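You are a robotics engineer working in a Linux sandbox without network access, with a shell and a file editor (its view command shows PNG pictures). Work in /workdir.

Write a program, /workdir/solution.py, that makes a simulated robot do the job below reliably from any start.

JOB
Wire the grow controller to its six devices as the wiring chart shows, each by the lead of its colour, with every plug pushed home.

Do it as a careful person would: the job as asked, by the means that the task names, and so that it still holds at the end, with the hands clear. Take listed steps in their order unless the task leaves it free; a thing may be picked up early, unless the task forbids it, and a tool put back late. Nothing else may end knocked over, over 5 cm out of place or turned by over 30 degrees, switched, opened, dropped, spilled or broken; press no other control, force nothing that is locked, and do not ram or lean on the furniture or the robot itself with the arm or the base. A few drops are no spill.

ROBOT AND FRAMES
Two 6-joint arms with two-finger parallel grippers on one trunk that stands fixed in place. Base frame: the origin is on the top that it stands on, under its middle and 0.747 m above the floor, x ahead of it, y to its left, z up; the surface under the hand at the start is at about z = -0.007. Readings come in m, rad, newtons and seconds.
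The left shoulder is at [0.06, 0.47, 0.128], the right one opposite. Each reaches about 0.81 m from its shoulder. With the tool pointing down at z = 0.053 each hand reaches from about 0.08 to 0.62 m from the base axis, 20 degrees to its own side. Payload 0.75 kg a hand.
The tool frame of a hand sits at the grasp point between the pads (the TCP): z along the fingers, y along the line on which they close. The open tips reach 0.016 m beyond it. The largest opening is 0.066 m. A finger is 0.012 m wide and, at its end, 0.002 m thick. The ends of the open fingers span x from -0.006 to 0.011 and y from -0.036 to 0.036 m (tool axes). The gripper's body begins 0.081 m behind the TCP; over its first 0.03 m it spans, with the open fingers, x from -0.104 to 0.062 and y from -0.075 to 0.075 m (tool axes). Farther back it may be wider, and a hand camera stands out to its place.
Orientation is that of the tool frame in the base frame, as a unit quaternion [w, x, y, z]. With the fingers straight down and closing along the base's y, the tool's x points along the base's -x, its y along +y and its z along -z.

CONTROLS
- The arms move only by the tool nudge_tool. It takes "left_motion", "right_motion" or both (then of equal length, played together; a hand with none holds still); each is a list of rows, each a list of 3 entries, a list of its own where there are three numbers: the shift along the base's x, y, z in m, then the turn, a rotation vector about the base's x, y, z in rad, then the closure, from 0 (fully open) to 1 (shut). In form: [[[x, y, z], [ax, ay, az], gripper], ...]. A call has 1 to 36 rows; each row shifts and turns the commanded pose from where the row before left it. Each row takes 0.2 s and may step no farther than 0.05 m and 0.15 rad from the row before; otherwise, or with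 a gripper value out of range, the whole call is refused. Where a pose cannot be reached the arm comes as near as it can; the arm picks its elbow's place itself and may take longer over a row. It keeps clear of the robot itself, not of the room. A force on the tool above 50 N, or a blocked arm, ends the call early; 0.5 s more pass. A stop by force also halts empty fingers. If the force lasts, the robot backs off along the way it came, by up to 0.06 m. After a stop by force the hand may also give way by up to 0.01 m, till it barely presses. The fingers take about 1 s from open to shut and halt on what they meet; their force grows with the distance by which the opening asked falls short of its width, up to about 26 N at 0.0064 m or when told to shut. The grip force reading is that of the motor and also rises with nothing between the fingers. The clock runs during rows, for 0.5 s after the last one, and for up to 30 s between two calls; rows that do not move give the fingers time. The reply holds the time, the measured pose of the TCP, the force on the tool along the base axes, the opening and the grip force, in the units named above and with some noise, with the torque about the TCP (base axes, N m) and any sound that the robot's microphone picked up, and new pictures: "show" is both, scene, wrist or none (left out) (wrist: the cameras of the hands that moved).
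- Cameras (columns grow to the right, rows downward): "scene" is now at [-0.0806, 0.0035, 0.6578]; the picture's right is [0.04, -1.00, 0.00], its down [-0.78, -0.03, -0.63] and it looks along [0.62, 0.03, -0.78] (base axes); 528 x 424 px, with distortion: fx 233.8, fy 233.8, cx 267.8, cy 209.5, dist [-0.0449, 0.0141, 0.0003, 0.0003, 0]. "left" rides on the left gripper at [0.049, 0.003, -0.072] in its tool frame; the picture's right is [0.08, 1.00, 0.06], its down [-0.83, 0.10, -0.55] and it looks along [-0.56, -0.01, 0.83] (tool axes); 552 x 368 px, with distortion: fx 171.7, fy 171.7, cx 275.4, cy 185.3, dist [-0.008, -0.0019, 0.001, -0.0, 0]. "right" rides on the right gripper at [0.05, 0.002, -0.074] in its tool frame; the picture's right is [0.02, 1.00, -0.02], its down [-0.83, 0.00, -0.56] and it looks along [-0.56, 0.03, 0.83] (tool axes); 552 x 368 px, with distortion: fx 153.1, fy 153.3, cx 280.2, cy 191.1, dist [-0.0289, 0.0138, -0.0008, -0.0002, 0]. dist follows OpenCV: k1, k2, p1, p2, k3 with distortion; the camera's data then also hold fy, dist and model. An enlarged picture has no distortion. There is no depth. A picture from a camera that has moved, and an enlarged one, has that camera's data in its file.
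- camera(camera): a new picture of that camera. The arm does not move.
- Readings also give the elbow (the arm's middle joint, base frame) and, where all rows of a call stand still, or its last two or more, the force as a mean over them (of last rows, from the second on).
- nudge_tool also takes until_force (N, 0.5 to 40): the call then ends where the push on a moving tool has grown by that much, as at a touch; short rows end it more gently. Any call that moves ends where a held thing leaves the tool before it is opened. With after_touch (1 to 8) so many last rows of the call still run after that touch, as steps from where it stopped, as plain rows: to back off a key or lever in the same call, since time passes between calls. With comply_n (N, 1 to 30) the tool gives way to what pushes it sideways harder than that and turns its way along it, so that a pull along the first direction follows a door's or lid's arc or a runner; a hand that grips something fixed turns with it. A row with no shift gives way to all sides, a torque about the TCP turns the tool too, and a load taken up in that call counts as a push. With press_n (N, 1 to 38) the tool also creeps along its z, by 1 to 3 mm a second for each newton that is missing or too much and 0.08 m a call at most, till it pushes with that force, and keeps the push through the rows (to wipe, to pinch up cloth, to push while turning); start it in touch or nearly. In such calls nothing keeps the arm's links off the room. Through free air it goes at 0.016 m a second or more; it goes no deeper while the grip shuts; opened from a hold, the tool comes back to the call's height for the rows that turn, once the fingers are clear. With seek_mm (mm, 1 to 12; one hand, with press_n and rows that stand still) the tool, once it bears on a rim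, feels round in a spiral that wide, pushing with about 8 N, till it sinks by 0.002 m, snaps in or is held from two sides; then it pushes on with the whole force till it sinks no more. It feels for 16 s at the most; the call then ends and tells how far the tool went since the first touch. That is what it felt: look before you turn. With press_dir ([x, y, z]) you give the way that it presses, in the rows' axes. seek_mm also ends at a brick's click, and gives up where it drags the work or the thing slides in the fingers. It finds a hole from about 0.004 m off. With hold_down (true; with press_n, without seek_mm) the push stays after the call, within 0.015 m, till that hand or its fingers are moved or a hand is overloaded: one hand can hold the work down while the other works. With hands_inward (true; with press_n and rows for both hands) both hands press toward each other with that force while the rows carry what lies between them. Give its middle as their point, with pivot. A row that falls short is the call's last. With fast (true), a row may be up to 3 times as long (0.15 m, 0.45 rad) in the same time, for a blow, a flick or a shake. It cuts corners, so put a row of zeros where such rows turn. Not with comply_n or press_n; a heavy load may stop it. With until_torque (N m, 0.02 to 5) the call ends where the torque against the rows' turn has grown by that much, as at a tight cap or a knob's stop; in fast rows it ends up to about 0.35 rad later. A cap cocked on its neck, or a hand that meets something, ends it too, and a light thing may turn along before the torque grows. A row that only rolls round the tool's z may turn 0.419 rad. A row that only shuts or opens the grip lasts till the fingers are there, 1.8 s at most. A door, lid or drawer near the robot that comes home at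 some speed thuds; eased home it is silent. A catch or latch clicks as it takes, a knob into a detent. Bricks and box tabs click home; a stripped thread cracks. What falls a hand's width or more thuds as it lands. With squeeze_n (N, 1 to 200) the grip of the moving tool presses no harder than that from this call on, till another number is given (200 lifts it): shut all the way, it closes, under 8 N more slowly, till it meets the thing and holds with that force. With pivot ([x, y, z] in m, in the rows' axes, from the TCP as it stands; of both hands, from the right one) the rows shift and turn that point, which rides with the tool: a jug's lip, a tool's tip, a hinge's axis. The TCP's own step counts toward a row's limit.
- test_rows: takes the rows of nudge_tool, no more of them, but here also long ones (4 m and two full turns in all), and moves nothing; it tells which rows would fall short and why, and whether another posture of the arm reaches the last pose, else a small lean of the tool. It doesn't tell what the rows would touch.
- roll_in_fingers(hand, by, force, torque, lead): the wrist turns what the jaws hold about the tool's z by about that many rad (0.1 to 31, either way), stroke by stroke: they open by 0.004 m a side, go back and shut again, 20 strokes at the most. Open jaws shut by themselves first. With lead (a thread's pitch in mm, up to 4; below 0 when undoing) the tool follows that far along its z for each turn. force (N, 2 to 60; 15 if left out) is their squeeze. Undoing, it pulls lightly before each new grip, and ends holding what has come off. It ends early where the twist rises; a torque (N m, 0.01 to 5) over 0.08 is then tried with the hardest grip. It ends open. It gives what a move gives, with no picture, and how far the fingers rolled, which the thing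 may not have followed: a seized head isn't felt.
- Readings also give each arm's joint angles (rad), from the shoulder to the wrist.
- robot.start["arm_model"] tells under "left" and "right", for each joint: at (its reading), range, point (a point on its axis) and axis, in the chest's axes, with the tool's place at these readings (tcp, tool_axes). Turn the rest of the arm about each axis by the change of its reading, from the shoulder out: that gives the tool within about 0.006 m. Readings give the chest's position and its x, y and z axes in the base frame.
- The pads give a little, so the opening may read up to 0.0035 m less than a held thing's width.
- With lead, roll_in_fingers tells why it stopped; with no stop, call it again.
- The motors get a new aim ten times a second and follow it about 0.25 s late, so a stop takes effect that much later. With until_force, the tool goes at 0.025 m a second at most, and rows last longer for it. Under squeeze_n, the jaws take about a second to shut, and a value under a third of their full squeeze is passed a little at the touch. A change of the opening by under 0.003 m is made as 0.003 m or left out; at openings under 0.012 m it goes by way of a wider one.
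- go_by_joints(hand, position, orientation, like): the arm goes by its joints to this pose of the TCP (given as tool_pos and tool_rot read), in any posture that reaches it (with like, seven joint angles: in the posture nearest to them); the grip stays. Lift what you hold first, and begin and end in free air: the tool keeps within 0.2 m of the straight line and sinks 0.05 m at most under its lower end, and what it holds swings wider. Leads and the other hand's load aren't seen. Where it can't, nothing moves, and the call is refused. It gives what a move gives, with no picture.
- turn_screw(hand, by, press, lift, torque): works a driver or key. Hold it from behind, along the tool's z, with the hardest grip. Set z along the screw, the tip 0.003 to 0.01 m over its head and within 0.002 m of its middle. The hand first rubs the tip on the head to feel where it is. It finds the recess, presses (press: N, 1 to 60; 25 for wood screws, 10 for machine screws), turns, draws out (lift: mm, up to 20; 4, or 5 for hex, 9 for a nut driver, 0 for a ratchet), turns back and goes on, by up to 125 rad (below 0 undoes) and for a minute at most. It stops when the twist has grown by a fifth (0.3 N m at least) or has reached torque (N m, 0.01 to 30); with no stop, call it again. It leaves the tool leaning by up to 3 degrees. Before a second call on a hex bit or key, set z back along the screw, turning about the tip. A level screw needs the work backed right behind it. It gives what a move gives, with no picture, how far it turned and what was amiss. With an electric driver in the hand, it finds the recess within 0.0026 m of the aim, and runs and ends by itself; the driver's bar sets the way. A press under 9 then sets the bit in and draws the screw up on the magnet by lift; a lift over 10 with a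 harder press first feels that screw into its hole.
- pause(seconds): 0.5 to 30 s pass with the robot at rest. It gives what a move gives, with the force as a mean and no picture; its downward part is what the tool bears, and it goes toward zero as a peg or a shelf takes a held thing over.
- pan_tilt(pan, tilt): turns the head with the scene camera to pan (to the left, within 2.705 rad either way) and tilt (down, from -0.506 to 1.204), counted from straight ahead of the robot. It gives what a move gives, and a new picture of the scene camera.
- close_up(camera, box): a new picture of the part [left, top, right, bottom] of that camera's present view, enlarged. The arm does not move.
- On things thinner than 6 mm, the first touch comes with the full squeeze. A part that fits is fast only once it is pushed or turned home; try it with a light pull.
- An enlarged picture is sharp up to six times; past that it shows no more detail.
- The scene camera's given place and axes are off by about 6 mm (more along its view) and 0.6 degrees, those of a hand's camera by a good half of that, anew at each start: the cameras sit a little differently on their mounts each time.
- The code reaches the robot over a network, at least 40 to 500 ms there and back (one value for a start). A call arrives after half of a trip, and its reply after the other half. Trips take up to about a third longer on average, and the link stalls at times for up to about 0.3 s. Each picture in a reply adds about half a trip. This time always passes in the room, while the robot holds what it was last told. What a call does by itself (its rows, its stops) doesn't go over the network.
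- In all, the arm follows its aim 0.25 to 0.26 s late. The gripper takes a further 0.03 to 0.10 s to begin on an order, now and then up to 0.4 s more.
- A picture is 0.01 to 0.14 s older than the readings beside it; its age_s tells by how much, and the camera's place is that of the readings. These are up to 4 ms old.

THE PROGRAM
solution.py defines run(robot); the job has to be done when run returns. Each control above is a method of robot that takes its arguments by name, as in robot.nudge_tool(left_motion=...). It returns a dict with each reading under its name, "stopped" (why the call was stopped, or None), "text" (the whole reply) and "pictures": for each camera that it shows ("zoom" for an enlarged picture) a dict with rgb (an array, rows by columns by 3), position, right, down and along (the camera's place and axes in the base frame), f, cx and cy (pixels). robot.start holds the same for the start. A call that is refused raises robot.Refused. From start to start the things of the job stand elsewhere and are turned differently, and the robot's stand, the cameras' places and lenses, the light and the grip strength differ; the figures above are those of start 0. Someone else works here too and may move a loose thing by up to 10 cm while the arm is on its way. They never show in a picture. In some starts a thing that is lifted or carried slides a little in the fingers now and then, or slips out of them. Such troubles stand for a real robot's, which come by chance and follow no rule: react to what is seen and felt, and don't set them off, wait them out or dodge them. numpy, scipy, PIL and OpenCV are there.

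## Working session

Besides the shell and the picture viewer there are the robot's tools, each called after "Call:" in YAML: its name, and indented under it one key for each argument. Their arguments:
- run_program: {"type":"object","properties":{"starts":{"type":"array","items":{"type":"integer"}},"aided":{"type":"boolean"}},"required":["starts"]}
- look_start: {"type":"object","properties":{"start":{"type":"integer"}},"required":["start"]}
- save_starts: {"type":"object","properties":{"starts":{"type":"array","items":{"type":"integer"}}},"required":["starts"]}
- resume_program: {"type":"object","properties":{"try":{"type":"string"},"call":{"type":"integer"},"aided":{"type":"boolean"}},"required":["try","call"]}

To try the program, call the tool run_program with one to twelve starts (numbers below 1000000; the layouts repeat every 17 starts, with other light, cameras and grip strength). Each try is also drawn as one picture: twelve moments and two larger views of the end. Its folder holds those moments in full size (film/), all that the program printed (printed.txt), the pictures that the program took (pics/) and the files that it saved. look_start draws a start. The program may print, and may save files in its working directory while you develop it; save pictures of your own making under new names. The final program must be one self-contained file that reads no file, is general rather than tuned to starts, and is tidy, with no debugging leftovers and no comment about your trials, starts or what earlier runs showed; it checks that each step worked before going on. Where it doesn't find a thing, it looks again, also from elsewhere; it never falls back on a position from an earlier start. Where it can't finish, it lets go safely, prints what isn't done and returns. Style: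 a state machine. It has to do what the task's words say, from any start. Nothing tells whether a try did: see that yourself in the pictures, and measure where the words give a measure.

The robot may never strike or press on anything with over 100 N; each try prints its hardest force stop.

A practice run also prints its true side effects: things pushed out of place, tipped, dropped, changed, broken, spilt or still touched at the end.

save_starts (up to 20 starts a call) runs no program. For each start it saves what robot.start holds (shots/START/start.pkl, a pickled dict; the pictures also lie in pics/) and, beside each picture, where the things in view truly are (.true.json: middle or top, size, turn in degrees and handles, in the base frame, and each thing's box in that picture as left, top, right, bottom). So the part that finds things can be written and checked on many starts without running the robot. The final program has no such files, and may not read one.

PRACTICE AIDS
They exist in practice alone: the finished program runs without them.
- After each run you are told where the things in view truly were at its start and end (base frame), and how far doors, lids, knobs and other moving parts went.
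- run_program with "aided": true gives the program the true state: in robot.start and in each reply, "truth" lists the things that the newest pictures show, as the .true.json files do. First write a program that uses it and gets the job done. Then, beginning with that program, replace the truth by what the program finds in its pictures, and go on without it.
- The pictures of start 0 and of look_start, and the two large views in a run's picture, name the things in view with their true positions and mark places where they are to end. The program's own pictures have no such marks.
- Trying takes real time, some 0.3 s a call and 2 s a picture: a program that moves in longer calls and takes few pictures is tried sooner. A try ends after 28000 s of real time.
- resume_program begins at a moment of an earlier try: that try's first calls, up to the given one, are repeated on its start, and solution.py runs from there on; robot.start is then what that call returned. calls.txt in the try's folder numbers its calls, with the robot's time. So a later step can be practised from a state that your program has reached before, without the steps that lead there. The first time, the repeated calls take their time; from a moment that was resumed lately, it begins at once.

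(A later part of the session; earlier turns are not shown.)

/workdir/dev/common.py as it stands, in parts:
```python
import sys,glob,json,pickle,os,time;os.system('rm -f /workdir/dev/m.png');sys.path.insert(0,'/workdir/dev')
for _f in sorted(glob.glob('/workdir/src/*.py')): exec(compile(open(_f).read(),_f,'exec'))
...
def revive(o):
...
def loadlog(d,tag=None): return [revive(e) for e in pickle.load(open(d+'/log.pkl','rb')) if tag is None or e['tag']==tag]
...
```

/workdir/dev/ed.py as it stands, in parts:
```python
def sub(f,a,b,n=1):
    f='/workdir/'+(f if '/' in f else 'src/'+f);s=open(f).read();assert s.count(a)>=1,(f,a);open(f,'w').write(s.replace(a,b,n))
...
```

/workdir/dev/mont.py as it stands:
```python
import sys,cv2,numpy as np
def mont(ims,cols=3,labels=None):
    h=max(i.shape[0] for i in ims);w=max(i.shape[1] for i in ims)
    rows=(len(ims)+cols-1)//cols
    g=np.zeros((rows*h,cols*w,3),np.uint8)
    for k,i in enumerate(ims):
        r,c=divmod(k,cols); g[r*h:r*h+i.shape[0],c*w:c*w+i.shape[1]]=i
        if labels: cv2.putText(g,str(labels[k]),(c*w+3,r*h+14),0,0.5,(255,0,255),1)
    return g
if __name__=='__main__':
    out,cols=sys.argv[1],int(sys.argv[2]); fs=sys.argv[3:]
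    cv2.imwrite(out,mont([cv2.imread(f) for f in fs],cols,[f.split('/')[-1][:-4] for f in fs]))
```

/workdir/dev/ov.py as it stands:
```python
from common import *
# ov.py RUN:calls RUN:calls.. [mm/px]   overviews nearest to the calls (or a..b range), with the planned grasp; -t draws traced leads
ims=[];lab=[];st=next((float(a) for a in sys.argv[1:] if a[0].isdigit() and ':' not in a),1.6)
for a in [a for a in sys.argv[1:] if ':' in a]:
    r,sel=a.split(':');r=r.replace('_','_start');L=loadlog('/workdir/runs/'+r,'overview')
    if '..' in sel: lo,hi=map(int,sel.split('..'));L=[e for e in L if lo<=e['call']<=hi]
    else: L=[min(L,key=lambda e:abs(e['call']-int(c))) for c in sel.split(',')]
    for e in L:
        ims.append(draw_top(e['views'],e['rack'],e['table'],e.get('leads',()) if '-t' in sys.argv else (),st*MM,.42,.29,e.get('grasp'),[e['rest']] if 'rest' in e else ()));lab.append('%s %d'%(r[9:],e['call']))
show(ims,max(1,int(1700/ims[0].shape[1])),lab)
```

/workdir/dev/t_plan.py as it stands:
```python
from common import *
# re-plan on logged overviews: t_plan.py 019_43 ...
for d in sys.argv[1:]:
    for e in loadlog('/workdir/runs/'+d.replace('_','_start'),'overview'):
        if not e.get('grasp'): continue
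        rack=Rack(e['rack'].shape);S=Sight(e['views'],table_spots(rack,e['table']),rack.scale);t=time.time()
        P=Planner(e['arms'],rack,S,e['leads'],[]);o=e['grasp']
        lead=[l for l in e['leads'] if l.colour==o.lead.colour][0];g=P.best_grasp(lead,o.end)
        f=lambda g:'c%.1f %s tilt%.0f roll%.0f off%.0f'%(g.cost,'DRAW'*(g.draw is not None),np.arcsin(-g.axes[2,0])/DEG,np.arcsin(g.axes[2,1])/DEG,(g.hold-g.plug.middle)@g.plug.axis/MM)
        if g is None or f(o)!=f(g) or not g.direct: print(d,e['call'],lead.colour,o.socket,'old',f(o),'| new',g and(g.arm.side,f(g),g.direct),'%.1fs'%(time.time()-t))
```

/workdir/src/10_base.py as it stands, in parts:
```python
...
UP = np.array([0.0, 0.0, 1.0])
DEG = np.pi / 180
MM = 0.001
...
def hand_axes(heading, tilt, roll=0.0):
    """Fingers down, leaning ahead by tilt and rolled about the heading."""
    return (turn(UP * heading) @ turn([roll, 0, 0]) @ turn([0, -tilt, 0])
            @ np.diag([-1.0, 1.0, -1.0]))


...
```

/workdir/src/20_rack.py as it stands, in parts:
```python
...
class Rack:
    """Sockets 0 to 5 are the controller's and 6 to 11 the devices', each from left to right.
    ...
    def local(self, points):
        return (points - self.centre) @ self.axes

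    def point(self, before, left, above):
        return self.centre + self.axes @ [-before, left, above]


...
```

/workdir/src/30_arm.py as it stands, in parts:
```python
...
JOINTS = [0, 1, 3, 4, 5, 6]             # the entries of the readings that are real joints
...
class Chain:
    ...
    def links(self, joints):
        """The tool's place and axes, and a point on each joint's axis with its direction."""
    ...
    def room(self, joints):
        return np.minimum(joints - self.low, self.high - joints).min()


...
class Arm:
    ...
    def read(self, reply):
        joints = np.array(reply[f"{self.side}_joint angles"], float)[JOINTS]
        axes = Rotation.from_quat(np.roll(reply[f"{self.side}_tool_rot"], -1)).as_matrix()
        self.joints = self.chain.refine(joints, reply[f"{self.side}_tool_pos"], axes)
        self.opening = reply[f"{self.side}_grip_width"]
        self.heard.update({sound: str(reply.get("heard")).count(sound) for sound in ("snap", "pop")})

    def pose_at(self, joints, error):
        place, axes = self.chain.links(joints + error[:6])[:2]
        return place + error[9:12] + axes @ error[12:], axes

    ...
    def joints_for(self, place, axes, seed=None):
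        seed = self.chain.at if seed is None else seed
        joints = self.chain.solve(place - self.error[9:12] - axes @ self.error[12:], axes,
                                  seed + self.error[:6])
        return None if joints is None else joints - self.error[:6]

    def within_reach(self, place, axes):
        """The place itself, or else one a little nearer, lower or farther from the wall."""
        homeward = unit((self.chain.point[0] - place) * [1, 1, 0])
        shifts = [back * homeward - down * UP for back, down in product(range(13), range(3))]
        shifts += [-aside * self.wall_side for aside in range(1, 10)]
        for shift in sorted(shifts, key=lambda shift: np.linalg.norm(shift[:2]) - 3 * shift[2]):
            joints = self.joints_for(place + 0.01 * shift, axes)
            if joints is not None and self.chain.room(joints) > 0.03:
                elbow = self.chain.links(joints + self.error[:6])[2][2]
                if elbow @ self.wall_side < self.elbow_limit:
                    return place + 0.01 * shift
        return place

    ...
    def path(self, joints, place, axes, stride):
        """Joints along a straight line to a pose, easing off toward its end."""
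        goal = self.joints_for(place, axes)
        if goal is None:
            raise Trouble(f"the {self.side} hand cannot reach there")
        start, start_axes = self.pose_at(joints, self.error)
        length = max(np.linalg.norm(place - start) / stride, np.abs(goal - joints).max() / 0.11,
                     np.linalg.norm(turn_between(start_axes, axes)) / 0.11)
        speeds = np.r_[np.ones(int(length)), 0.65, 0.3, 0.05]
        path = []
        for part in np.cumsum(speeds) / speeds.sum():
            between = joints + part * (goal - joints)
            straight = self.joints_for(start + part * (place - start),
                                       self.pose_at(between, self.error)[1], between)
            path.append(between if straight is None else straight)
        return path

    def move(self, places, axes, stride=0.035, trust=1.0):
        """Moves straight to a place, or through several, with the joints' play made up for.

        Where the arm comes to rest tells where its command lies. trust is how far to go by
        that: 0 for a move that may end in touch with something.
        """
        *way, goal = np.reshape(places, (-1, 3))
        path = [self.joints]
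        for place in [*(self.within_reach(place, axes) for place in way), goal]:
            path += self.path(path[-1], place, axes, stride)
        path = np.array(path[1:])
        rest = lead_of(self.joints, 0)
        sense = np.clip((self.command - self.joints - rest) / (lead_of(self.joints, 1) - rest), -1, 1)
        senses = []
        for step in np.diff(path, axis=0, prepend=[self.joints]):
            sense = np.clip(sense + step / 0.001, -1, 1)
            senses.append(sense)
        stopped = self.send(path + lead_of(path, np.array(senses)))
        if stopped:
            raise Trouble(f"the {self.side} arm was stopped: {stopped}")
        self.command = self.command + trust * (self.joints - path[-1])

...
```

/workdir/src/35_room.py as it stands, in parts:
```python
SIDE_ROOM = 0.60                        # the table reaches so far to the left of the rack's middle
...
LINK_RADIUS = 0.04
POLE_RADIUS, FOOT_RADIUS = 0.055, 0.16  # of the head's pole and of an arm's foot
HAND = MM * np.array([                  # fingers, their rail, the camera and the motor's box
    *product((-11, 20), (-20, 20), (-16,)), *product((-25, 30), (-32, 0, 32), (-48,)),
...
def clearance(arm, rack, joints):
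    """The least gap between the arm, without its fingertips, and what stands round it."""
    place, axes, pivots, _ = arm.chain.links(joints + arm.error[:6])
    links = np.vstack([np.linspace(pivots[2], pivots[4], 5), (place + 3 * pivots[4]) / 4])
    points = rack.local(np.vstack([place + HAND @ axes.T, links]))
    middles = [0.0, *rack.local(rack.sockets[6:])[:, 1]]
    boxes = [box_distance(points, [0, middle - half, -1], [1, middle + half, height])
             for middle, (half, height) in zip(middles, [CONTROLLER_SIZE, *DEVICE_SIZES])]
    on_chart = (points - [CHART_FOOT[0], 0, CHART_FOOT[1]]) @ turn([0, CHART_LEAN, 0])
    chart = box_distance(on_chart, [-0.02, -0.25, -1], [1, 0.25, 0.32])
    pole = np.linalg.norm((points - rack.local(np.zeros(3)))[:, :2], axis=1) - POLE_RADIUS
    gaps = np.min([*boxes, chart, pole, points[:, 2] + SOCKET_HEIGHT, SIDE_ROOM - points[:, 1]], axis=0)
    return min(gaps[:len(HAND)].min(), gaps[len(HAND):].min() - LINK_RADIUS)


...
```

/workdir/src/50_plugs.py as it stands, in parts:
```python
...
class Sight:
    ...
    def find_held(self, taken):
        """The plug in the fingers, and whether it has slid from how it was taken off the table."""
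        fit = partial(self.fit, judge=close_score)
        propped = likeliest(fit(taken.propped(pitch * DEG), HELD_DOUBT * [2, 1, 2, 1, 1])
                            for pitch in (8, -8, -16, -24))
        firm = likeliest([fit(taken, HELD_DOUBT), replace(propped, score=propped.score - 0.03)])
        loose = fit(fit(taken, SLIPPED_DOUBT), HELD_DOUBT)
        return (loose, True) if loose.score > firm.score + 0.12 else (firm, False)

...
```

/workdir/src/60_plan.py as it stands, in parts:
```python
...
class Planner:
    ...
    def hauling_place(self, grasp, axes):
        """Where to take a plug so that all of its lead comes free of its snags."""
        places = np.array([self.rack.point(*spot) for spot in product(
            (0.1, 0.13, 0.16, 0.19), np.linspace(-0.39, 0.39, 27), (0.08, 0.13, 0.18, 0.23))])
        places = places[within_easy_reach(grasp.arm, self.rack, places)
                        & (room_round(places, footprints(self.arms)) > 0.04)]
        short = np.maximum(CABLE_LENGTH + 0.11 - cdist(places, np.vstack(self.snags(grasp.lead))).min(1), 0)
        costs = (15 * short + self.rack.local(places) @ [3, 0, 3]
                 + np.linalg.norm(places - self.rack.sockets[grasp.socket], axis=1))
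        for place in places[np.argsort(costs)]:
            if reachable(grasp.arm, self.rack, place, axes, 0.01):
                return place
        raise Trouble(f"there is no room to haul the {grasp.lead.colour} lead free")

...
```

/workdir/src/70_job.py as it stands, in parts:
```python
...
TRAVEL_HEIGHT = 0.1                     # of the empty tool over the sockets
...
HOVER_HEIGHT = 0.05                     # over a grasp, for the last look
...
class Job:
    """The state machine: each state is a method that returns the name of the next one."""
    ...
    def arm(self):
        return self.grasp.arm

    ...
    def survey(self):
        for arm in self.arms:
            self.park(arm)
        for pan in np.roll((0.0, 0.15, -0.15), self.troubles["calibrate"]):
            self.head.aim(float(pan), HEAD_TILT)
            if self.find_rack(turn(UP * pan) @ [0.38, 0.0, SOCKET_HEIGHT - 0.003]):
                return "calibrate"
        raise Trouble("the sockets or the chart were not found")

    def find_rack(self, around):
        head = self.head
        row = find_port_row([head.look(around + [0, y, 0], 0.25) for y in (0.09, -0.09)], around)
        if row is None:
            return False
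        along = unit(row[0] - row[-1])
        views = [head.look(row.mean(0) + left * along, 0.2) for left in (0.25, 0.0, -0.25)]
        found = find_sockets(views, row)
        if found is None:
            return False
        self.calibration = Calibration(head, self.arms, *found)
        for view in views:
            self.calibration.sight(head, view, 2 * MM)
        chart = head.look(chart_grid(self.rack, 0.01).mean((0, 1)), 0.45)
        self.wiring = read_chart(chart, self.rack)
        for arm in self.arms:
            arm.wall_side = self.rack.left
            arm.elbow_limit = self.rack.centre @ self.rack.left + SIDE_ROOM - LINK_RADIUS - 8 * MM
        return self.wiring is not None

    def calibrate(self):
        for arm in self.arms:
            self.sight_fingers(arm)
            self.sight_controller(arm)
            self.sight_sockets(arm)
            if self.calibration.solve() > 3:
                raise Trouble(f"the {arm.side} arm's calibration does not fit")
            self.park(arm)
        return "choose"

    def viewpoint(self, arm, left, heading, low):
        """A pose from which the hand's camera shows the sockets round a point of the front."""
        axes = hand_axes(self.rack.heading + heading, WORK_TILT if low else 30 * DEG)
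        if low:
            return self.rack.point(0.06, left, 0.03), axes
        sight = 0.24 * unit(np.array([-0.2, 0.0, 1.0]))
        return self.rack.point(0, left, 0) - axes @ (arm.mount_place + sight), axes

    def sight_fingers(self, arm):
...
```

```bash
cd /workdir && cat > dev/t_shove.py <<'E'
import re,glob,sys
for r in sys.argv[1:]:
  for f in sorted(glob.glob(f'/workdir/runs/{r}_start*/log.txt')):
    L=open(f).read().split('\n');P=[];col='';outs=[];prev=0
    for i,l in enumerate(L):
        if 'choose>approach' in l or 'choose>regrip' in l: col=' '.join(l.split()[3:5])+' REGRIP'*('regrip' in l)
        m=re.match(r'\s+push (\S+) tip \((.*?)\) F (\d+).*',l)
        if m: P.append('%s%s(%s)%s%s'%('~'*('rock' in l),m[1],m[2],m[3],'SNAP'*('snap' in l)))
        if 'STOP' in l: P.append('STOP')
        m=re.match(r'\s+in socket: out (\S+)',l)
        if m: outs.append(m[1])
        if re.match(r'\d+-\d+ ',l):
            if ' shove_home>' in l or ' press_home>' in l and 'REGRIP' in col: print(f.split('/')[-2].replace('start',''),l.split()[0],col,'after',prev,'out',outs[-1:],' '.join(P[:-2] if 'TROUBLE' not in l else P))
            if ' press_home>' in l: prev=P[-2] if len(P)>1 else ''
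            P=[]
E
python dev/t_shove.py 025 026
```

```text
025_47 358-361 L blu1>0 after ~17(6.6 0.3 1.1)32 out ['3.6'] 4(4.3 0.5 -0.1)11 8(7.1 0.1 1.2)17SNAP
025_47 393-397 R gre0>4 after 7(9.0 -0.6 0.0)25 out ['4.3'] 4(8.8 1.4 -0.4)11 8(10.0 0.8 -0.2)29 11(13.5 0.5 1.0)31SNAP
025_50 295-301 R gre1>11 after 7(6.8 0.3 0.9)27 out ['5.4'] 4(7.1 -0.7 0.8)17 8(7.6 -0.5 0.8)21 11(8.9 -0.4 0.9)28 14(9.0 -0.2 1.0)35 17(12.6 0.8 3.3)33SNAP
025_50 331-336 R bla0>5 after 7(5.0 0.5 -0.2)35 out ['4.1'] 4(3.2 -0.1 0.0)20 8(4.1 -0.0 0.1)22 11(5.0 -0.1 0.1)32 14(8.3 0.3 0.3)23SNAP
025_50 538-542 L yel0>8 after 7(5.4 0.1 0.6)17 out ['3.2'] 4(4.2 -1.0 1.4)16 8(4.3 -1.1 1.0)23 11(5.9 -1.1 0.9)24SNAP
025_55 116-117 L red0>6 after 7(5.9 -0.1 0.6)25 out ['1.7'] 
025_55 216-228 R bla1>9 after 7(4.2 0.4 0.0)18 out ['3.6'] 4(2.8 1.5 1.8)6 8(2.8 1.5 2.0)12 STOP 11(4.6 2.6 3.1)2 9(4.7 2.4 3.7)22 9(4.7 2.6 3.9)18 ~9(4.8 3.6 3.1)18 ~9(5.3 1.0 4.2)18 ~9(5.7 3.0 2.2)20 STOP ~9(5.5 2.8 4.4)1 7(5.7 2.7 2.6)14 7(5.7 3.1 2.6)13 7(5.7 3.1 2.6)13 0(5.7 3.2 2.5)13
025_55 240-243 R bla1>9 REGRIP after 7(4.2 0.4 0.0)18 out ['3.6'] 8(6.2 -0.4 0.2)13 10(8.0 -0.2 0.5)16SNAP
025_56 122-134 R gre1>11 after 7(7.1 0.5 -0.7)22 out ['6.2'] STOP 4(5.5 0.3 -0.6)2 2(5.4 0.6 -0.7)30 STOP 2(5.5 0.3 -0.6)4 0(5.5 0.5 -0.6)11 0(5.5 0.3 -0.7)10 STOP ~0(5.5 2.2 -1.0)4 STOP ~-2(5.3 0.2 -0.4)2 ~-4(4.9 1.5 0.8)7 ~-4(4.6 2.4 1.5)15 -4(2.6 2.6 2.0)8 -4(1.8 2.4 2.1)7 -4(1.2 2.4 1.8)11 0(1.2 2.5 2.3)13
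025_56 146-150 R gre1>11 REGRIP after 7(7.1 0.5 -0.7)22 out ['6.2'] 8(7.9 0.2 0.1)17 10(10.7 0.5 0.1)23 12(13.9 0.5 0.2)24SNAP
025_56 182-183 R bla0>5 after 7(7.5 0.8 -0.1)22 out ['0.8'] 
025_58 106-112 L yel1>2 after 7(5.1 -0.5 -0.8)37 out ['5.2'] 4(2.4 -0.7 0.0)30 8(2.4 -0.9 -0.3)17 11(2.6 -2.3 -0.1)18 14(2.7 -2.5 -0.0)46 17(9.0 -0.7 2.8)24SNAP
025_58 144-156 L yel0>8 after 7(4.3 -0.0 -0.5)26 out ['5.4'] 4(1.7 -0.3 -0.3)16 8(2.5 -2.4 0.1)21 11(3.1 -2.4 -0.4)34 14(3.2 -2.8 -0.9)37 17(3.9 -3.4 -0.8)35 ~17(4.8 -2.3 -1.1)46 ~17(5.6 -4.8 -3.6)28 ~17(6.0 -2.6 -4.9)47 ~17(6.5 -2.4 -2.0)39 STOP 20(6.5 -2.2 -2.5)6 18(6.4 -2.9 -3.0)47 STOP 18(6.5 -2.7 -3.0)4 0(6.3 -2.0 -2.0)16
025_58 168-174 L yel0>8 REGRIP after 7(4.3 -0.0 -0.5)26 out ['5.4'] 8(5.6 0.3 -0.0)18 10(5.7 0.1 -0.0)24 12(6.0 0.3 0.0)28 14(6.5 0.1 0.0)29 ~14(8.5 0.1 0.0)30SNAP
025_58 402-406 R gre1>11 after 7(6.4 0.1 0.0)16 out ['6.7'] 4(6.2 0.3 0.5)9 8(8.0 0.4 1.5)15 11(11.3 0.8 3.5)21SNAP
025_58 600-604 R whi0>3 after 14(10.5 -0.2 0.1)25 out ['4.2'] 4(7.5 0.2 -0.4)16 8(10.0 0.3 0.8)25 11(13.1 0.3 1.2)25SNAP
025_59 324-331 L red0>6 REGRIP after 12(10.4 -1.2 0.0)32 out [] 8(8.7 -0.9 0.1)16 10(8.9 -0.7 0.1)21 12(9.5 -0.7 0.1)18 14(10.0 -0.7 0.3)27 ~14(10.0 -0.4 0.2)39 ~14(10.7 -1.0 0.1)20 ~14(11.2 -0.7 -0.2)39 0(11.0 -0.4 -0.2)6
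025_59 336-348 L red0>6 REGRIP after ~14(11.2 -0.7 -0.2)39 out ['1.3'] 4(6.2 -2.0 0.4)7 8(6.2 -2.2 0.2)31 11(6.3 -2.0 0.2)30 14(6.4 -2.2 -0.2)39 17(7.4 -1.4 -0.3)42 ~17(8.1 0.6 -0.4)39 ~17(8.3 -2.5 -1.0)29 ~17(8.6 -0.8 -2.3)47 ~17(8.3 -1.4 -1.5)34 STOP 20(8.1 -1.0 -2.2)8 STOP 18(8.1 -1.1 -3.0)7 STOP 16(8.2 -1.2 -3.2)5 0(8.1 -1.3 -3.0)9
025_59 360-368 L red0>6 REGRIP after ~14(11.2 -0.7 -0.2)39 out ['1.3'] 8(7.9 -0.6 -0.1)23 10(7.9 -0.6 -0.2)27 12(9.2 -0.5 0.4)23 14(9.4 -0.5 0.4)31 ~14(9.7 -0.1 0.5)34 ~14(10.3 -1.1 0.8)35 ~14(10.5 -0.6 0.2)38 ~14(13.5 -0.6 1.9)15 0(13.5 -0.4 2.0)11
025_59 373-385 L red0>6 REGRIP after ~14(13.5 -0.6 1.9)15 out ['1.7'] 4(4.0 -0.7 0.6)14 8(4.1 -0.8 0.6)21 11(4.1 -0.8 0.6)27 14(6.1 -0.4 1.4)27 17(8.3 -0.8 1.7)42 ~17(8.4 0.9 1.6)44 ~17(8.3 -2.2 1.0)32 ~17(8.5 -0.4 0.0)44 ~17(8.0 -0.8 1.5)33 STOP 20(7.8 -0.6 0.8)8 STOP 18(7.8 -0.8 0.1)7 STOP 16(8.2 -1.3 -0.2)2 0(8.2 -1.2 -0.2)7
025_59 397-405 L red0>6 REGRIP after ~14(13.5 -0.6 1.9)15 out ['1.7'] 8(7.9 -0.3 -0.1)21 10(8.0 -0.3 -0.1)31 12(8.0 -0.4 -0.1)35 14(8.4 -0.6 0.2)39 ~14(9.2 -0.2 0.6)31 ~14(9.5 -1.1 0.5)34 ~14(10.0 -0.6 0.2)43 ~14(14.0 -0.5 1.5)22 0(14.0 -0.3 1.6)3
025_59 410-422 L red0>6 REGRIP after ~14(14.0 -0.5 1.5)22 out ['1.7'] 4(6.4 0.2 1.1)10 8(7.2 -0.5 2.1)22 11(8.1 -0.6 2.0)33 14(8.2 -0.6 1.8)32 17(8.3 -0.6 1.9)38 ~17(8.3 0.7 1.7)47 ~17(8.2 -2.2 1.2)43 STOP ~17(8.0 -1.4 0.6)6 ~15(8.0 -1.2 0.9)39 STOP 15(7.8 -0.9 0.0)8 13(8.1 -0.9 -0.8)47 13(8.1 -0.9 -0.8)47 0(8.1 -0.5 -0.6)6
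025_59 546-550 L gre0>4 after 7(7.5 -0.2 0.3)16 out ['6.3'] 4(7.5 -0.7 -0.0)28 8(10.7 -0.4 0.9)34 11(12.9 -0.4 1.9)29SNAP
025_59 671-678 L red0>6 REGRIP after 12(9.7 -0.0 0.7)27 out ['6.3'] 8(8.7 -0.8 -0.1)25 10(8.8 -0.8 -0.1)27 12(8.9 -0.8 -0.1)33 14(9.5 -0.6 0.1)36 ~14(10.1 -0.1 0.2)42 ~14(10.7 -1.3 0.0)37 ~14(12.2 -0.6 -0.5)42 0(12.1 -0.2 -0.3)13
025_59 683-695 L red0>6 REGRIP after ~14(12.2 -0.6 -0.5)42 out ['1.1'] 4(6.5 -1.2 -2.2)19 8(7.0 -1.1 -2.1)24 11(7.9 -1.0 -1.8)27 14(8.1 -0.4 -1.8)35 17(8.3 -0.5 -1.8)38 ~17(8.5 1.0 -1.8)41 ~17(8.4 -2.2 -3.3)39 ~17(8.6 -1.0 -3.5)47 ~17(8.2 -1.1 -2.6)36 STOP 20(8.0 -0.9 -3.1)9 STOP 18(8.2 -0.6 -3.6)4 STOP 16(8.2 -0.7 -3.7)2 0(8.2 -0.7 -3.4)16
025_59 707-715 L red0>6 REGRIP after ~14(12.2 -0.6 -0.5)42 out ['1.1'] 8(7.9 -0.7 -0.1)24 10(7.9 -0.7 -0.1)28 12(8.1 -0.7 -0.0)32 14(9.8 -0.6 0.7)27 ~14(10.0 -0.2 0.8)32 ~14(10.1 -1.0 0.6)36 ~14(10.8 -0.6 0.1)38 ~14(13.3 -0.5 1.6)24 0(13.3 -0.3 1.7)7
025_59 720-732 L red0>6 REGRIP after ~14(13.3 -0.5 1.6)24 out ['2.1'] 4(4.4 -0.6 0.6)18 8(4.4 -0.7 0.7)23 11(4.5 -0.6 0.7)28 14(6.0 -1.0 1.6)30 17(6.7 -0.7 1.8)39 ~17(8.4 0.9 1.9)45 ~17(8.4 -2.5 1.5)47 ~17(8.7 -0.5 0.1)49 ~17(8.2 -1.0 1.3)35 STOP 20(7.9 -0.7 1.6)8 STOP 18(7.9 -1.0 0.0)8 STOP 16(8.0 -0.9 -0.2)3 0(7.9 -0.9 -0.2)7
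025_59 744-752 L red0>6 REGRIP after ~14(13.3 -0.5 1.6)24 out ['2.1'] 8(8.0 -0.4 -0.1)24 10(8.0 -0.6 -0.1)26 12(8.1 -0.7 -0.1)34 14(8.9 -0.8 0.4)34 ~14(9.4 -0.3 0.6)38 ~14(9.8 -1.4 0.7)30 ~14(10.1 -0.9 -0.0)40 ~14(14.2 -0.6 1.5)17 0(14.1 -0.3 1.6)4
025_59 757-769 L red0>6 REGRIP after ~14(14.2 -0.6 1.5)17 out ['1.9'] 4(4.0 0.1 -0.6)12 8(4.3 -0.4 -0.6)24 11(5.6 -0.7 0.0)31 14(6.3 -0.9 0.1)37 17(8.3 -0.6 0.6)43 STOP ~17(8.1 0.1 0.6)3 STOP ~15(8.0 -2.4 -0.0)2 ~13(8.7 -0.8 -1.4)43 ~13(8.2 -1.1 -0.7)33 13(8.3 -1.0 -2.0)44 13(8.3 -1.0 -2.0)48 13(8.3 -1.0 -2.0)47 0(8.1 -0.7 -2.1)7
025_60 92-96 L red0>6 after 7(6.0 -0.2 0.1)24 out ['3.0'] 4(4.4 0.9 -0.0)18 8(4.5 0.8 -0.1)23 11(6.9 0.5 0.2)27SNAP
025_60 227-232 R whi0>3 after 7(7.6 0.0 0.6)19 out ['6.3'] 4(5.2 -0.8 -0.5)12 8(6.4 -0.2 0.1)28 11(8.7 0.6 1.6)30 14(10.2 1.0 1.9)34SNAP
025_60 296-300 L blu1>0 after 7(6.0 -0.4 -0.1)12 out ['2.9'] 4(4.9 -0.8 0.3)23 8(5.6 -1.4 0.4)23 11(8.0 -1.9 2.0)32SNAP
025_60 447-452 R bla1>9 after 7(4.4 -0.2 -0.4)19 out ['3.7'] 4(3.5 1.0 0.3)20 8(3.7 1.5 -0.1)21 11(4.9 1.7 0.3)27 14(8.4 1.3 1.5)32SNAP
025_61 198-201 R gre0>4 after 7(11.0 -0.6 1.0)18 out ['2.2'] 4(10.3 0.9 0.3)15 8(11.6 0.9 1.0)16SNAP
025_61 295-304 R whi1>10 after 7(7.3 -0.3 1.2)17 out ['5.3'] 4(6.3 1.6 -2.3)22 8(7.2 1.7 -2.5)26 11(9.0 1.8 -3.2)27 14(9.0 1.4 -3.4)37 17(9.1 1.6 -3.5)40 ~17(8.9 3.5 -3.6)40 ~17(9.5 -0.7 -4.0)47 ~17(13.8 0.6 -3.9)33SNAP
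025_61 510-514 L blu0>7 after 7(5.9 -0.0 -0.6)24 out ['3.0'] 4(4.1 -0.8 -0.2)16 8(6.1 -2.2 0.4)21 11(8.3 -1.6 0.5)24SNAP
025_63 76-80 R gre0>4 after 7(8.6 0.3 -0.3)16 out ['5.1'] 4(7.5 -0.0 -1.1)12 8(8.3 1.2 -0.7)22 11(11.8 1.3 -0.0)23SNAP
025_63 236-241 R whi1>10 after 7(7.0 0.6 0.9)21 out ['6.7'] 4(5.5 1.7 0.2)15 8(7.6 1.6 1.3)20 11(8.8 2.2 2.0)25 14(11.6 2.2 2.8)27SNAP
025_63 330-335 L red1>1 after 7(5.5 -0.7 -0.4)38 out ['3.6'] 4(5.0 -1.8 0.5)25 8(5.0 -2.2 0.3)42 11(5.1 -2.7 0.2)31 STOP 14(7.7 -2.1 1.1)8SNAP
025_63 368-372 L blu0>7 after 7(8.0 -0.5 -0.9)30 out ['5.0'] 4(2.8 -0.5 0.1)16 8(3.7 -0.3 0.2)24 11(6.2 -0.5 1.2)26SNAP
025_63 541-548 R bla1>9 after ~17(8.5 1.3 1.3)42 out ['3.8'] 4(3.2 1.5 -1.3)19 8(4.4 2.2 -0.8)19 11(4.7 2.4 -0.8)29 14(4.7 2.4 -0.9)29 17(4.8 3.1 -1.0)33 ~17(8.1 3.8 -1.8)26SNAP
025_64 157-161 L red1>1 after 7(4.6 0.2 -0.1)14 out ['4.6'] 4(2.8 0.7 0.1)16 8(3.1 -1.1 0.8)20 11(6.5 -1.9 2.6)22SNAP
025_64 368-373 L blu0>7 after 7(5.2 0.4 -0.1)18 out ['4.2'] 4(4.2 -1.9 -0.2)17 8(4.3 -1.9 -0.1)17 11(5.3 -2.2 0.3)23 14(8.0 -1.5 0.9)23SNAP
025_64 436-444 R gre0>4 after 7(5.6 -0.7 0.0)22 out ['8.3'] 4(4.6 1.0 0.3)21 8(6.4 1.3 0.1)30 11(7.5 1.1 0.6)28 14(9.2 1.0 1.0)38 17(9.3 1.0 1.1)44 ~17(9.4 2.1 1.2)32 ~17(13.5 -1.3 2.9)43SNAP
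025_66 143-147 R bla0>5 after 7(5.6 0.3 0.6)17 out ['2.1'] 4(6.2 0.7 0.4)13 8(6.5 0.6 0.6)16 11(8.4 1.5 1.9)20SNAP
025_66 237-241 R gre1>11 after 7(6.7 0.0 1.2)19 out ['6.0'] 4(5.6 0.3 -0.1)13 8(7.0 0.5 -0.5)22 11(10.6 1.1 0.3)24SNAP
025_66 377-382 L yel1>2 after 7(5.5 -0.1 -0.5)31 out ['3.7'] 4(5.2 -1.4 0.7)7 8(6.9 -1.5 1.0)28 11(7.1 -1.9 0.8)26 14(8.0 -2.2 0.4)45SNAP
025_69 256-261 L red0>6 after 7(4.7 -0.9 -0.3)24 out ['4.3'] 4(3.2 0.2 1.3)13 8(4.2 0.2 1.9)18 11(5.0 -0.3 2.3)27 14(7.3 -0.7 3.5)30SNAP
025_69 477-482 R bla1>9 after 7(5.0 -0.5 -0.7)19 out ['4.3'] 4(3.9 0.6 0.3)18 8(4.5 0.8 0.5)23 11(6.3 1.0 0.1)27 14(8.8 0.6 0.8)29SNAP
025_69 544-553 L whi0>3 after 7(6.6 -1.0 0.7)26 out ['7.4'] 4(4.2 -0.6 -0.5)21 8(6.3 -2.5 -0.2)24 11(8.1 -3.1 0.6)23 14(8.1 -3.4 0.6)42 17(8.0 -3.5 0.6)36 ~17(8.4 -1.7 0.3)49 ~17(8.1 -5.5 0.6)27 ~17(12.3 -2.5 -0.5)45SNAP
026_65 140-149 L blu1>0 after ~17(9.9 0.5 0.2)34 out ['5.1'] 4(3.3 -0.6 -0.9)18 8(3.4 -0.9 -0.8)16 11(4.4 -0.7 -0.1)22 14(5.0 -0.5 0.4)26 17(5.0 -0.5 0.4)34 ~17(5.0 0.7 -0.0)39 ~17(4.7 -5.2 2.0)28 ~17(33.0 1.0 13.3)16SNAP
026_65 479-491 L red0>6 after 12(11.8 -0.3 0.4)27 out ['4.3'] 4(3.5 0.3 0.2)19 8(4.4 -1.2 -0.1)25 11(5.2 -1.3 -0.9)31 14(5.8 -1.5 -1.3)34 17(5.8 -1.4 -1.7)43 ~17(6.1 0.0 -1.6)46 ~17(5.5 -3.3 -1.8)46 ~17(6.0 -1.6 -3.2)38 STOP ~17(6.2 -1.9 -0.6)4 15(6.3 -1.9 -2.5)38 15(6.5 -1.7 -3.0)47 15(6.7 -1.6 -3.0)48 0(6.3 -2.0 -3.0)10
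026_65 503-508 L red0>6 REGRIP after 12(11.8 -0.3 0.4)27 out ['4.3'] 8(8.1 -0.4 -0.1)23 10(8.4 -0.2 -0.1)27 12(9.9 -0.4 -0.2)27 14(12.6 -0.2 -0.3)30SNAP
026_75 192-195 R gre1>11 after ~14(18.6 0.5 -1.5)24 out ['2.5'] 4(9.9 0.9 -1.2)17 8(10.9 1.6 -1.3)17SNAP
026_76 534-543 L yel1>2 after ~14(16.0 -1.9 -1.8)16 out ['7.7'] 4(3.8 3.5 1.5)6 8(4.0 2.1 1.2)34 11(4.3 1.6 0.7)33 14(4.4 1.1 0.4)44 17(4.5 0.9 0.5)44 STOP ~17(3.9 1.1 0.4)3 ~15(3.9 -6.9 1.0)28 ~15(32.3 7.7 18.5)21SNAP
```

```bash
cd /workdir && python dev/sum.py 026_start81; grep -n "STOP" runs/026_start81/log.txt; cat dev/t_wall.py | head -30; cat dev/ed.py; cat dev/t_haul.py
```

```text
== 026_start81 L13 HOME 12 calls 507 real 1258 sim 893.8 picks 16 clear 0 snaps 12
56 L whi1>10 (58 30) h33 c3.1 DRAW: w4.6
102 L red1>1 (52 127) h-45 c0.1: w-1.4..>..>...>~~ 14N/8.6
150 R whi1>10 (82 18) h35 c0.6: w-1.4...> 14N/14.0!
243 L yel0>8 (169 223) h92 c2.8 VIA: w-1.5 lay(142 168) !thud@255
260 L yel0>8 (58 145) h-10 c0.1: w-1.5...>.>~ 12N/9.0
298 L blu0>7 (75 -137) h-32 c0.1: w-1.4 haul..>...> 12N/9.6
337 L blu1>0 (336 186) h-170 c0.1: !STOP !approach@338 left arm was stopped: stop
345 L blu1>0 (336 186) h-170 c1.7: !STOP !approach@346 left arm was stopped: stop
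202:  [338] STOP stopped in row 13 (left hand): the arm was blocked; the commanded pose is now the measured one
206:  [346] STOP stopped in row 14 (left hand): the arm was blocked (upper arm on something outside); the commanded pose is now the measured one
from common import *
d='/workdir/runs/024_start47';L=pickle.load(open(d+'/log.pkl','rb'));e=revive([x for x in L if x['tag']=='overview'][1]);rack=Rack(e['rack'].shape);arm=e['arms'][0]
print(rack.centre,rack.heading/DEG)
for x in L:
    if x['tag']=='call' and 'left_elbow' in x['r']:
        q=np.array(x['r']['left_joint angles'])[JOINTS];el=arm.chain.links(q+arm.error[:6])[2][2]
        if rack.local(el)[1]>.535 or x['r']['stopped']: print(x['call'],q,'elbow',rack.local(el)/MM,'clr %.0f'%(clearance(arm,rack,q)/MM),str(x['r']['stopped'])[:40])
print('shoulder',rack.local(arm.chain.point[1])/MM)
for tilt in(30,20,15,10,0):
    o=[]
    for back in(0,.012,.025,.037,.044):
        axes=hand_axes(rack.heading,tilt*DEG);q=arm.joints_for(rack.sockets[6]-(.013+back)*rack.inward-axes@[.004,0,.0095],axes)
        o.append('%.0f/%.0f'%(rack.local(arm.chain.links(q+arm.error[:6])[2][2])[1]/MM,clearance(arm,rack,q)/MM) if q is not None else None)
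    print(tilt,o,q)
def sub(f,a,b,n=1):
    f='/workdir/'+(f if '/' in f else 'src/'+f);s=open(f).read();assert s.count(a)>=1,(f,a);open(f,'w').write(s.replace(a,b,n))
def between(f,a,b,new):
    f='/workdir/'+(f if '/' in f else 'src/'+f);s=open(f).read();i=s.index(a);j=s.index(b,i) if b else len(s);open(f,'w').write(s[:i]+new+s[j:])
from common import *
from multiprocessing import Pool
def f(d):
    out=[]
    for e in loadlog(d,'overview'):
        g=e.get('grasp')
        if not g or not g.direct or any(g.lead.seated): continue
        rack=Rack(e['rack'].shape);S=Sight(e['views'],table_spots(rack,e['table'])[::7],rack.scale)
        P=Planner(e['arms'],rack,S,e['leads'],[])
        if not P.snags(g.lead): continue
        g.arm=[a for a in e['arms'] if P.serves(a,g.socket)][0];t=time.time()
        h=P.hauling_place(g,hand_axes(rack.heading,WORK_TILT))
        print(d[-7:],e['call'],g.lead.colour,g.socket,rack.local(h)/MM,'gap %.0f'%(cdist([h],np.vstack(P.snags(g.lead))).min()/MM),'%.1fs'%(time.time()-t))
        out.append((draw_top(e['views'],rack,e['table'],st=1.7*MM,grasp=g,marks=[h*[1,1,0]]),'%s %d'%(d[-2:],e['call'])))
    return out
R=sum(Pool(2).map(f,sorted(glob.glob('/workdir/runs/%s_start*'%sys.argv[1]))),[])
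show([r[0] for r in R],3,[r[1] for r in R])
```

```bash
cd /workdir && python - <<'E'
import sys;sys.path.insert(0,'/workdir/dev')
from ed import *
# wall guard
sub('30_arm.py','''    def within_reach(self, place, axes):
''','''    def clears_wall(self, joints):
        return self.chain.links(joints + self.error[:6])[2][2] @ self.wall_side < self.elbow_limit

    def within_reach(self, place, axes):
''')
sub('30_arm.py','''            if joints is not None and self.chain.room(joints) > 0.03:
                elbow = self.chain.links(joints + self.error[:6])[2][2]
                if elbow @ self.wall_side < self.elbow_limit:
                    return place + 0.01 * shift
''','''            if joints is not None and self.chain.room(joints) > 0.03 and self.clears_wall(joints):
                return place + 0.01 * shift
''')
between('30_arm.py','''        path = []
        for part in np.cumsum''','''    def move(self, places''','''        parts = np.cumsum(speeds) / speeds.sum()
        swung = joints + np.outer(parts, goal - joints)
        straight = swung.copy()
        for part, between in zip(parts, straight):
            on_line = self.joints_for(start + part * (place - start),
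                                      self.pose_at(between, self.error)[1], between)
            if on_line is not None:
                between[:] = on_line
        paths = np.linspace(straight, swung, 6)
        return list(next((path for path in paths if all(map(self.clears_wall, path))), swung))

''')
sub('30_arm.py','"""Joints along a straight line to a pose, easing off toward its end."""','"""Joints along a line to a pose, as straight as the wall allows, easing off toward its end."""')
E
cat > dev/t_wall2.py <<'E'
from common import *
from multiprocessing import Pool
def f(d):
    for e in loadlog(d,'overview'):
        g=e.get('grasp')
        if not g: continue
        rack=Rack(e['rack'].shape);arm=e['arms'][0]
        if rack.local(g.place)[1]<0 or arm.joints_for(g.place,g.axes) is None: continue
        i,l,u=rack.local(g.place+HOVER_HEIGHT*UP);p=arm.within_reach(rack.point(max(-i,.06),l,max(u,TRAVEL_HEIGHT)),g.axes)
        lim=arm.elbow_limit;out=[]
        for L in(np.inf,lim):
            arm.elbow_limit=L
            try: P=arm.path(arm.joints,p,g.axes,.035)
            except Trouble: break
            out.append((max(rack.local(arm.chain.links(q+arm.error[:6])[2][2])[1] for q in P)/MM,min(clearance(arm,rack,q) for q in P)/MM,min(arm.pose_at(q,arm.error)[0][2] for q in P)/MM))
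        if len(out)==2 and (out[0]!=out[1] or out[0][1]<10): print(d[-11:],e['call'],rack.local(g.place)/MM,np.round(out).tolist())
Pool(2).map(f,sorted(glob.glob('/workdir/runs/02[56]_start*')))
E
python dev/t_wall2.py
```

```text
026_start65 499 [-12.35 325.14   9.56] [[560.0, 0.0, 135.0], [560.0, 0.0, 135.0]]
026_start81 337 [-335.55  186.36  -19.9 ] [[566.0, -6.0, 134.0], [547.0, 13.0, 134.0]]
026_start81 345 [-340.32  185.48  -19.9 ] [[566.0, -6.0, 134.0], [547.0, 13.0, 134.0]]
026_start81 353 [-330.55  187.27  -19.9 ] [[565.0, -5.0, 134.0], [547.0, 13.0, 134.0]]
```

```bash
cd /workdir && cat > dev/t_wall3.py <<'E'
from common import *
from multiprocessing import Pool
def f(d):
    L=pickle.load(open(d+'/log.pkl','rb'));e=revive([x for x in L if x['tag']=='overview'][-1]);rack=Rack(e['rack'].shape);arm=e['arms'][0];R=[]
    for x in L:
        if x['tag']=='call' and 'left_elbow' in x['r'] and x['name']=='nudge_tool':
            q=np.array(x['r']['left_joint angles'])[JOINTS];el=arm.chain.links(q+arm.error[:6])[2][2]
            R.append((round(rack.local(el)[1]/MM),x['call'],np.round(rack.local(arm.pose_at(q,arm.error)[0])/MM).tolist()))
    R.sort(reverse=True);print(d[-11:],'L%d'%(int(d.split('start')[1])%17),'shoulder',np.round(rack.local(arm.chain.point[1])/MM),R[:2])
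Pool(2).map(f,sorted(glob.glob('/workdir/runs/02[56]_start*')))
E
python dev/t_wall3.py
```

```text
025_start47 L13 shoulder [-152.  461.   94.] [(549, 79, [-58.0, 294.0, 43.0]), (548, 81, [-36.0, 325.0, 11.0])]
025_start50 L16 shoulder [-275.  461.   96.] [(518, 154, [-59.0, 325.0, 101.0]), (491, 426, [-125.0, 256.0, 43.0])]
025_start55 L4 shoulder [-308.  395.   97.] [(529, 581, [-200.0, 238.0, 97.0]), (480, 439, [-147.0, 214.0, 98.0])]
025_start60 L9 shoulder [-381.  491.   95.] [(501, 518, [-131.0, 419.0, 252.0]), (501, 517, [-131.0, 419.0, 252.0])]
025_start61 L10 shoulder [-364.  465.   97.] [(488, 351, [-116.0, 304.0, 99.0]), (471, 517, [-107.0, 417.0, 253.0])]
025_start63 L12 shoulder [-408.  512.   93.] [(518, 551, [-150.0, 460.0, 252.0]), (518, 550, [-150.0, 460.0, 252.0])]
026_start71 L3 shoulder [-408.  486.   90.] [(497, 205, [-147.0, 383.0, 96.0]), (493, 2, [-139.0, 433.0, 251.0])]
026_start73 L5 shoulder [-415.  503.   99.] [(511, 422, [-161.0, 444.0, 257.0]), (511, 407, [-159.0, 447.0, 254.0])]
026_start74 L6 shoulder [-288.  459.   89.] [(549, 84, [-111.0, 332.0, 98.0]), (538, 101, [-122.0, 292.0, 97.0])]
026_start80 L12 shoulder [-408.  511.   92.] [(541, 303, [-159.0, 389.0, 86.0]), (517, 620, [-150.0, 460.0, 251.0])]
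026_start81 L13 shoulder [-152.  460.   94.] [(563, 347, [-111.0, 255.0, 183.0]), (563, 346, [-111.0, 255.0, 183.0])]
026_start85 L0 shoulder [-343.  501.   97.] [(517, 485, [-112.0, 376.0, 251.0]), (517, 410, [-112.0, 375.0, 252.0])]
025_start56 L5 shoulder [-415.  504.   99.] [(512, 481, [-162.0, 446.0, 254.0]), (511, 509, [-157.0, 446.0, 259.0])]
025_start58 L7 shoulder [-364.  493.  100.] [(547, 271, [-203.0, 270.0, 97.0]), (502, 464, [-109.0, 427.0, 254.0])]
025_start59 L8 shoulder [-454.  361.   96.] [(366, 772, [-196.0, 319.0, 251.0]), (366, 735, [-194.0, 321.0, 249.0])]
025_start64 L13 shoulder [-151.  460.   94.] [(550, 112, [-61.0, 273.0, 99.0]), (548, 81, [-37.0, 327.0, 11.0])]
025_start66 L15 shoulder [-348.  492.   92.] [(502, 431, [-98.0, 425.0, 247.0]), (501, 491, [-96.0, 425.0, 251.0])]
025_start69 L1 shoulder [-342.  418.   91.] [(437, 263, [-60.0, 326.0, 100.0]), (437, 144, [-135.0, 201.0, 99.0])]
026_start65 L14 shoulder [-220.  463.   93.] [(556, 493, [-59.0, 313.0, 99.0]), (555, 510, [-60.0, 307.0, 100.0])]
026_start67 L16 shoulder [-276.  462.   97.] [(520, 220, [-60.0, 325.0, 101.0]), (492, 207, [-55.0, 324.0, 44.0])]
026_start70 L2 shoulder [-272.  459.   96.] [(519, 390, [-59.0, 323.0, 100.0]), (512, 343, [-58.0, 311.0, 99.0])]
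026_start75 L7 shoulder [-366.  493.  100.] [(516, 492, [-200.0, 223.0, 97.0]), (502, 553, [-114.0, 429.0, 254.0])]
026_start76 L8 shoulder [-453.  361.   96.] [(403, 482, [-221.0, 224.0, 97.0]), (367, 2, [-187.0, 321.0, 255.0])]
026_start79 L11 shoulder [-236.  441.   99.] [(536, 107, [-59.0, 324.0, 101.0]), (510, 79, [-57.0, 324.0, 44.0])]
```

```bash
cd /workdir && python - <<'E'
import sys;sys.path.insert(0,'/workdir/dev')
from ed import *
J='70_job.py'
sub(J,'''        for arm in self.arms:
            arm.wall_side = self.rack.left
            arm.elbow_limit = self.rack.centre @ self.rack.left + SIDE_ROOM - LINK_RADIUS - 8 * MM
        return self.wiring is not None

    def calibrate(self):
        for arm in self.arms:
            self.sight_fingers(arm)
''','''        return self.wiring is not None

    def note_wall(self, arm):
        arm.wall_side = self.rack.left
        arm.elbow_limit = self.rack.centre @ self.rack.left + SIDE_ROOM - LINK_RADIUS - 8 * MM

    def calibrate(self):
        for arm in self.arms:
            self.note_wall(arm)
            self.sight_fingers(arm)
''')
sub(J,'''calibration does not fit")
''','''calibration does not fit")
            self.note_wall(arm)
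''')
# haul
between('60_plan.py','''        places = np.array([self.rack.point(*spot) for spot in product(''','''        places = places[within_easy''','''        places = np.array([self.rack.point(out, left, up) for left in np.linspace(-0.39, 0.39, 27)
                           for out, up in np.linspace((0.19, 0.08), (0.1, 0.23), 4)])
''')
# held score
sub('50_plugs.py','''        return (loose, True) if loose.score > firm.score + 0.12 else (firm, False)''','''        return (loose, True) if loose.score > firm.score + 0.12 else (firm, firm.score < 0.42)''')
E
python dev/t_haul.py 026
```

```text
start65 326 white 10 [-190. -330.   80.] gap 437 0.0s
start67 253 white 10 [-190. -360.   80.] gap 439 0.0s
start74 403 white 10 [-190. -270.   80.] gap 359 0.0s
start79 349 black 9 [-190. -330.   80.] gap 427 0.0s
start80 295 red 6 [-130.  390.  180.] gap 453 0.0s
start71 165 white 10 [-100. -270.  230.] gap 396 0.0s
start75 298 white 10 [-100. -270.  230.] gap 372 0.0s
start81 298 blue 7 [-190.  240.   80.] gap 303 0.0s
```

```bash
cd /workdir && python - <<'E'
import sys;sys.path.insert(0,'/workdir/dev')
from ed import *
R='35_room.py'
sub(R,'''HAND = MM''','''SHOULDER_SIZE = (0.068, 0.17)           # its radius, and the height of its top
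HAND = MM''')
sub(R,'''    points = rack.local(np.vstack([place + HAND @ axes.T, links]))
''','''    hand = place + HAND @ axes.T
    shoulder = np.c_[np.linalg.norm((hand - pivots[0])[:, :2], axis=1), hand[:, 2]] - SHOULDER_SIZE
    points = rack.local(np.vstack([hand, links]))
''')
sub(R,'''gaps[len(HAND):].min() - LINK_RADIUS)''','''gaps[len(HAND):].min() - LINK_RADIUS, shoulder.max(1).min())''')
E
cat > dev/t_base.py <<'E'
from common import *
from multiprocessing import Pool
import re
def sh(arm,place,axes):
    hand=place+HAND@axes.T
    return (np.c_[np.linalg.norm((hand-arm.chain.point[0]-arm.error[9:12])[:,:2],axis=1),hand[:,2]]-SHOULDER_SIZE).max(1).min()/MM
def f(d):
    T=open(d+'/log.txt').read().split('\n');E=loadlog(d,'overview')
    for e in E:
        g=e.get('grasp')
        if not g: continue
        i=[k for k,l in enumerate(T) if re.match(r'\d+-%d .*choose>'%e['call'],l)]
        if not i: continue
        i=i[0];arm=e['arms'][T[i].split()[3]=='R'];v=sh(arm,g.place,g.axes)
        if v<25: print(d[-11:],e['call'],'%.0f'%v,' '.join(T[i].split()[3:10]),[l[:70] for l in T[i+1:i+6] if ' pick>' in l or ' draw>' in l])
    j=Job.__new__(Job);j.calibration=type('C',(),dict(rack=Rack(e['rack'].shape)));rack=j.rack
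    for arm in e['arms']:
        for left, heading, low in ((0.08, 0.7, False), (0.08, -0.7, False), (0.2, 0.0, False),(0.29, 0.0, True), (0.12, 0.0, True), (0.0, 0.0, True)):
            v=sh(arm,*j.viewpoint(arm,arm.sign*left,arm.sign*heading,low))
            if v<20: print(d[-11:],'viewpoint',arm.side,left,'%.0f'%v,arm.joints_for(*j.viewpoint(arm,arm.sign*left,arm.sign*heading,low)) is not None)
        s=6 if arm.sign>0 else 11
        v=[sh(arm,rack.sockets[s]-.013*rack.inward-hand_axes(rack.heading,t*DEG)@[.004,0,.0095],hand_axes(rack.heading,t*DEG)) for t in(15,20,30)]
        if min(v)<30: print(d[-11:],'socket',s,np.round(v))
Pool(2).map(f,sorted(glob.glob('/workdir/runs/02[56]_start*')))
E
python dev/t_base.py
```

```text
025_start64 socket 6 [41. 34. 21.]
025_start47 socket 6 [42. 35. 22.]
025_start63 115 23 R bla0>5 (103 -307) h-109 c0.1 | ['118-122 196s pick>carry  w-1.1 touch -1.6 table -1.6 held mid (2.7 0.0']
025_start63 144 18 R bla1>9 (138 -211) h-115 c3.7 DRAW []
025_start63 154 -1 R bla1>9 (137 -211) h-115 c3.9 DRAW []
026_start74 socket 11 [43. 37. 25.]
026_start80 112 -33 R bla0>5 (161 -281) h-128 c2.5 VIA ['116-120 196s pick>let_go TROUBLE the fingers did not get the black plu']
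026_start80 177 -33 R bla1>9 (117 -304) h-118 c2.5 VIA ['180-184 323s pick>let_go TROUBLE the fingers did not get the black plu']
026_start80 192 -34 R bla1>9 (117 -304) h-118 c4.2 VIA ['195-199 351s pick>let_go TROUBLE the fingers did not get the black plu']
026_start80 222 -28 R bla1>9 (132 -287) h-130 c3.9 VIA ['225-229 406s pick>let_go TROUBLE the fingers did not get the black plu']
026_start80 578 -24 R bla1>9 (145 -302) h-135 c4.2 DRAW ['582-586 1052s draw>let_go  w12.5']
026_start80 594 23 R bla1>9 (154 -268) h-150 c1.3 | ['597-601 1084s pick>carry  w-1.4 touch -1.4 table -1.2 held mid (3.6 -0']
026_start81 socket 6 [41. 34. 22.]
```

```bash
cd /workdir && python dev/t_plan.py 026_80 025_63; python dev/ov.py 026_80:112,177,578 026_75:661 1.1
```

```text
026_80 112 black 5 old c2.5  tilt-0 roll0 off-1 | new ('right', 'c3.1 DRAW tilt20 roll0 off-29', False) 0.1s
026_80 128 black 5 old c3.1 DRAW tilt20 roll0 off-29 | new ('right', 'c3.1 DRAW tilt20 roll0 off-29', False) 0.1s
026_80 144 black 5 old c0.5  tilt20 roll0 off-1 | new ('right', 'c0.1  tilt20 roll0 off-1', np.True_) 0.0s
026_80 177 black 9 old c2.5  tilt-0 roll0 off-1 | new ('right', 'c3.5  tilt-0 roll0 off-1', np.False_) 0.1s
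026_80 192 black 9 old c4.2  tilt-0 roll0 off4 | new ('right', 'c3.5  tilt-0 roll0 off-1', np.False_) 0.1s
026_80 207 black 9 old c4.6 DRAW tilt-0 roll0 off-29 | new ('right', 'c3.5  tilt-0 roll0 off-1', np.False_) 0.1s
026_80 222 black 9 old c3.9  tilt-0 roll12 off-1 | new ('right', 'c3.5  tilt-0 roll0 off-1', np.False_) 0.1s
026_80 490 yellow 2 old c2.1  tilt20 roll0 off-1 | new ('left', 'c2.1  tilt20 roll0 off-1', np.False_) 0.1s
026_80 578 black 9 old c4.2 DRAW tilt-0 roll0 off-28 | new ('right', 'c4.5 DRAW tilt-0 roll0 off-28', False) 0.0s
026_80 594 black 9 old c1.3  tilt20 roll0 off-1 | new ('right', 'c0.1  tilt20 roll0 off-1', np.True_) 0.0s
025_63 144 black 9 old c3.7 DRAW tilt15 roll0 off49 | new ('right', 'c3.7 DRAW tilt15 roll0 off49', False) 0.2s
025_63 154 black 9 old c3.9 DRAW tilt15 roll0 off69 | new ('right', 'c3.9 DRAW tilt20 roll0 off22', False) 0.2s
025_63 164 black 9 old c4.2 DRAW tilt20 roll0 off23 | new ('right', 'c3.1 DRAW tilt20 roll0 off67', False) 0.1s
025_63 179 black 9 old c3.1 DRAW tilt20 roll0 off74 | new ('right', 'c3.1 DRAW tilt20 roll0 off74', False) 0.1s
025_63 189 black 9 old c3.8 DRAW tilt20 roll0 off44 | new ('right', 'c3.1 DRAW tilt20 roll0 off73', False) 0.1s
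025_63 199 black 9 old c4.4 DRAW tilt20 roll0 off15 | new ('right', 'c3.1 DRAW tilt20 roll0 off72', False) 0.1s
025_63 409 yellow 2 old c2.1  tilt20 roll0 off-1 | new ('left', 'c2.1  tilt20 roll0 off-1', np.False_) 0.1s
025_63 426 yellow 8 old c0.6  tilt20 roll0 off-1 | new ('left', 'c0.1  tilt20 roll0 off-1', np.True_) 0.0s
025_63 484 black 9 old c6.7  tilt-0 roll12 off-1 | new ('right', 'c6.7  tilt-0 roll12 off-1', np.False_) 0.1s
025_63 503 black 9 old c0.6  tilt20 roll0 off4 | new ('right', 'c0.5  tilt20 roll0 off4', np.True_) 0.1s
```

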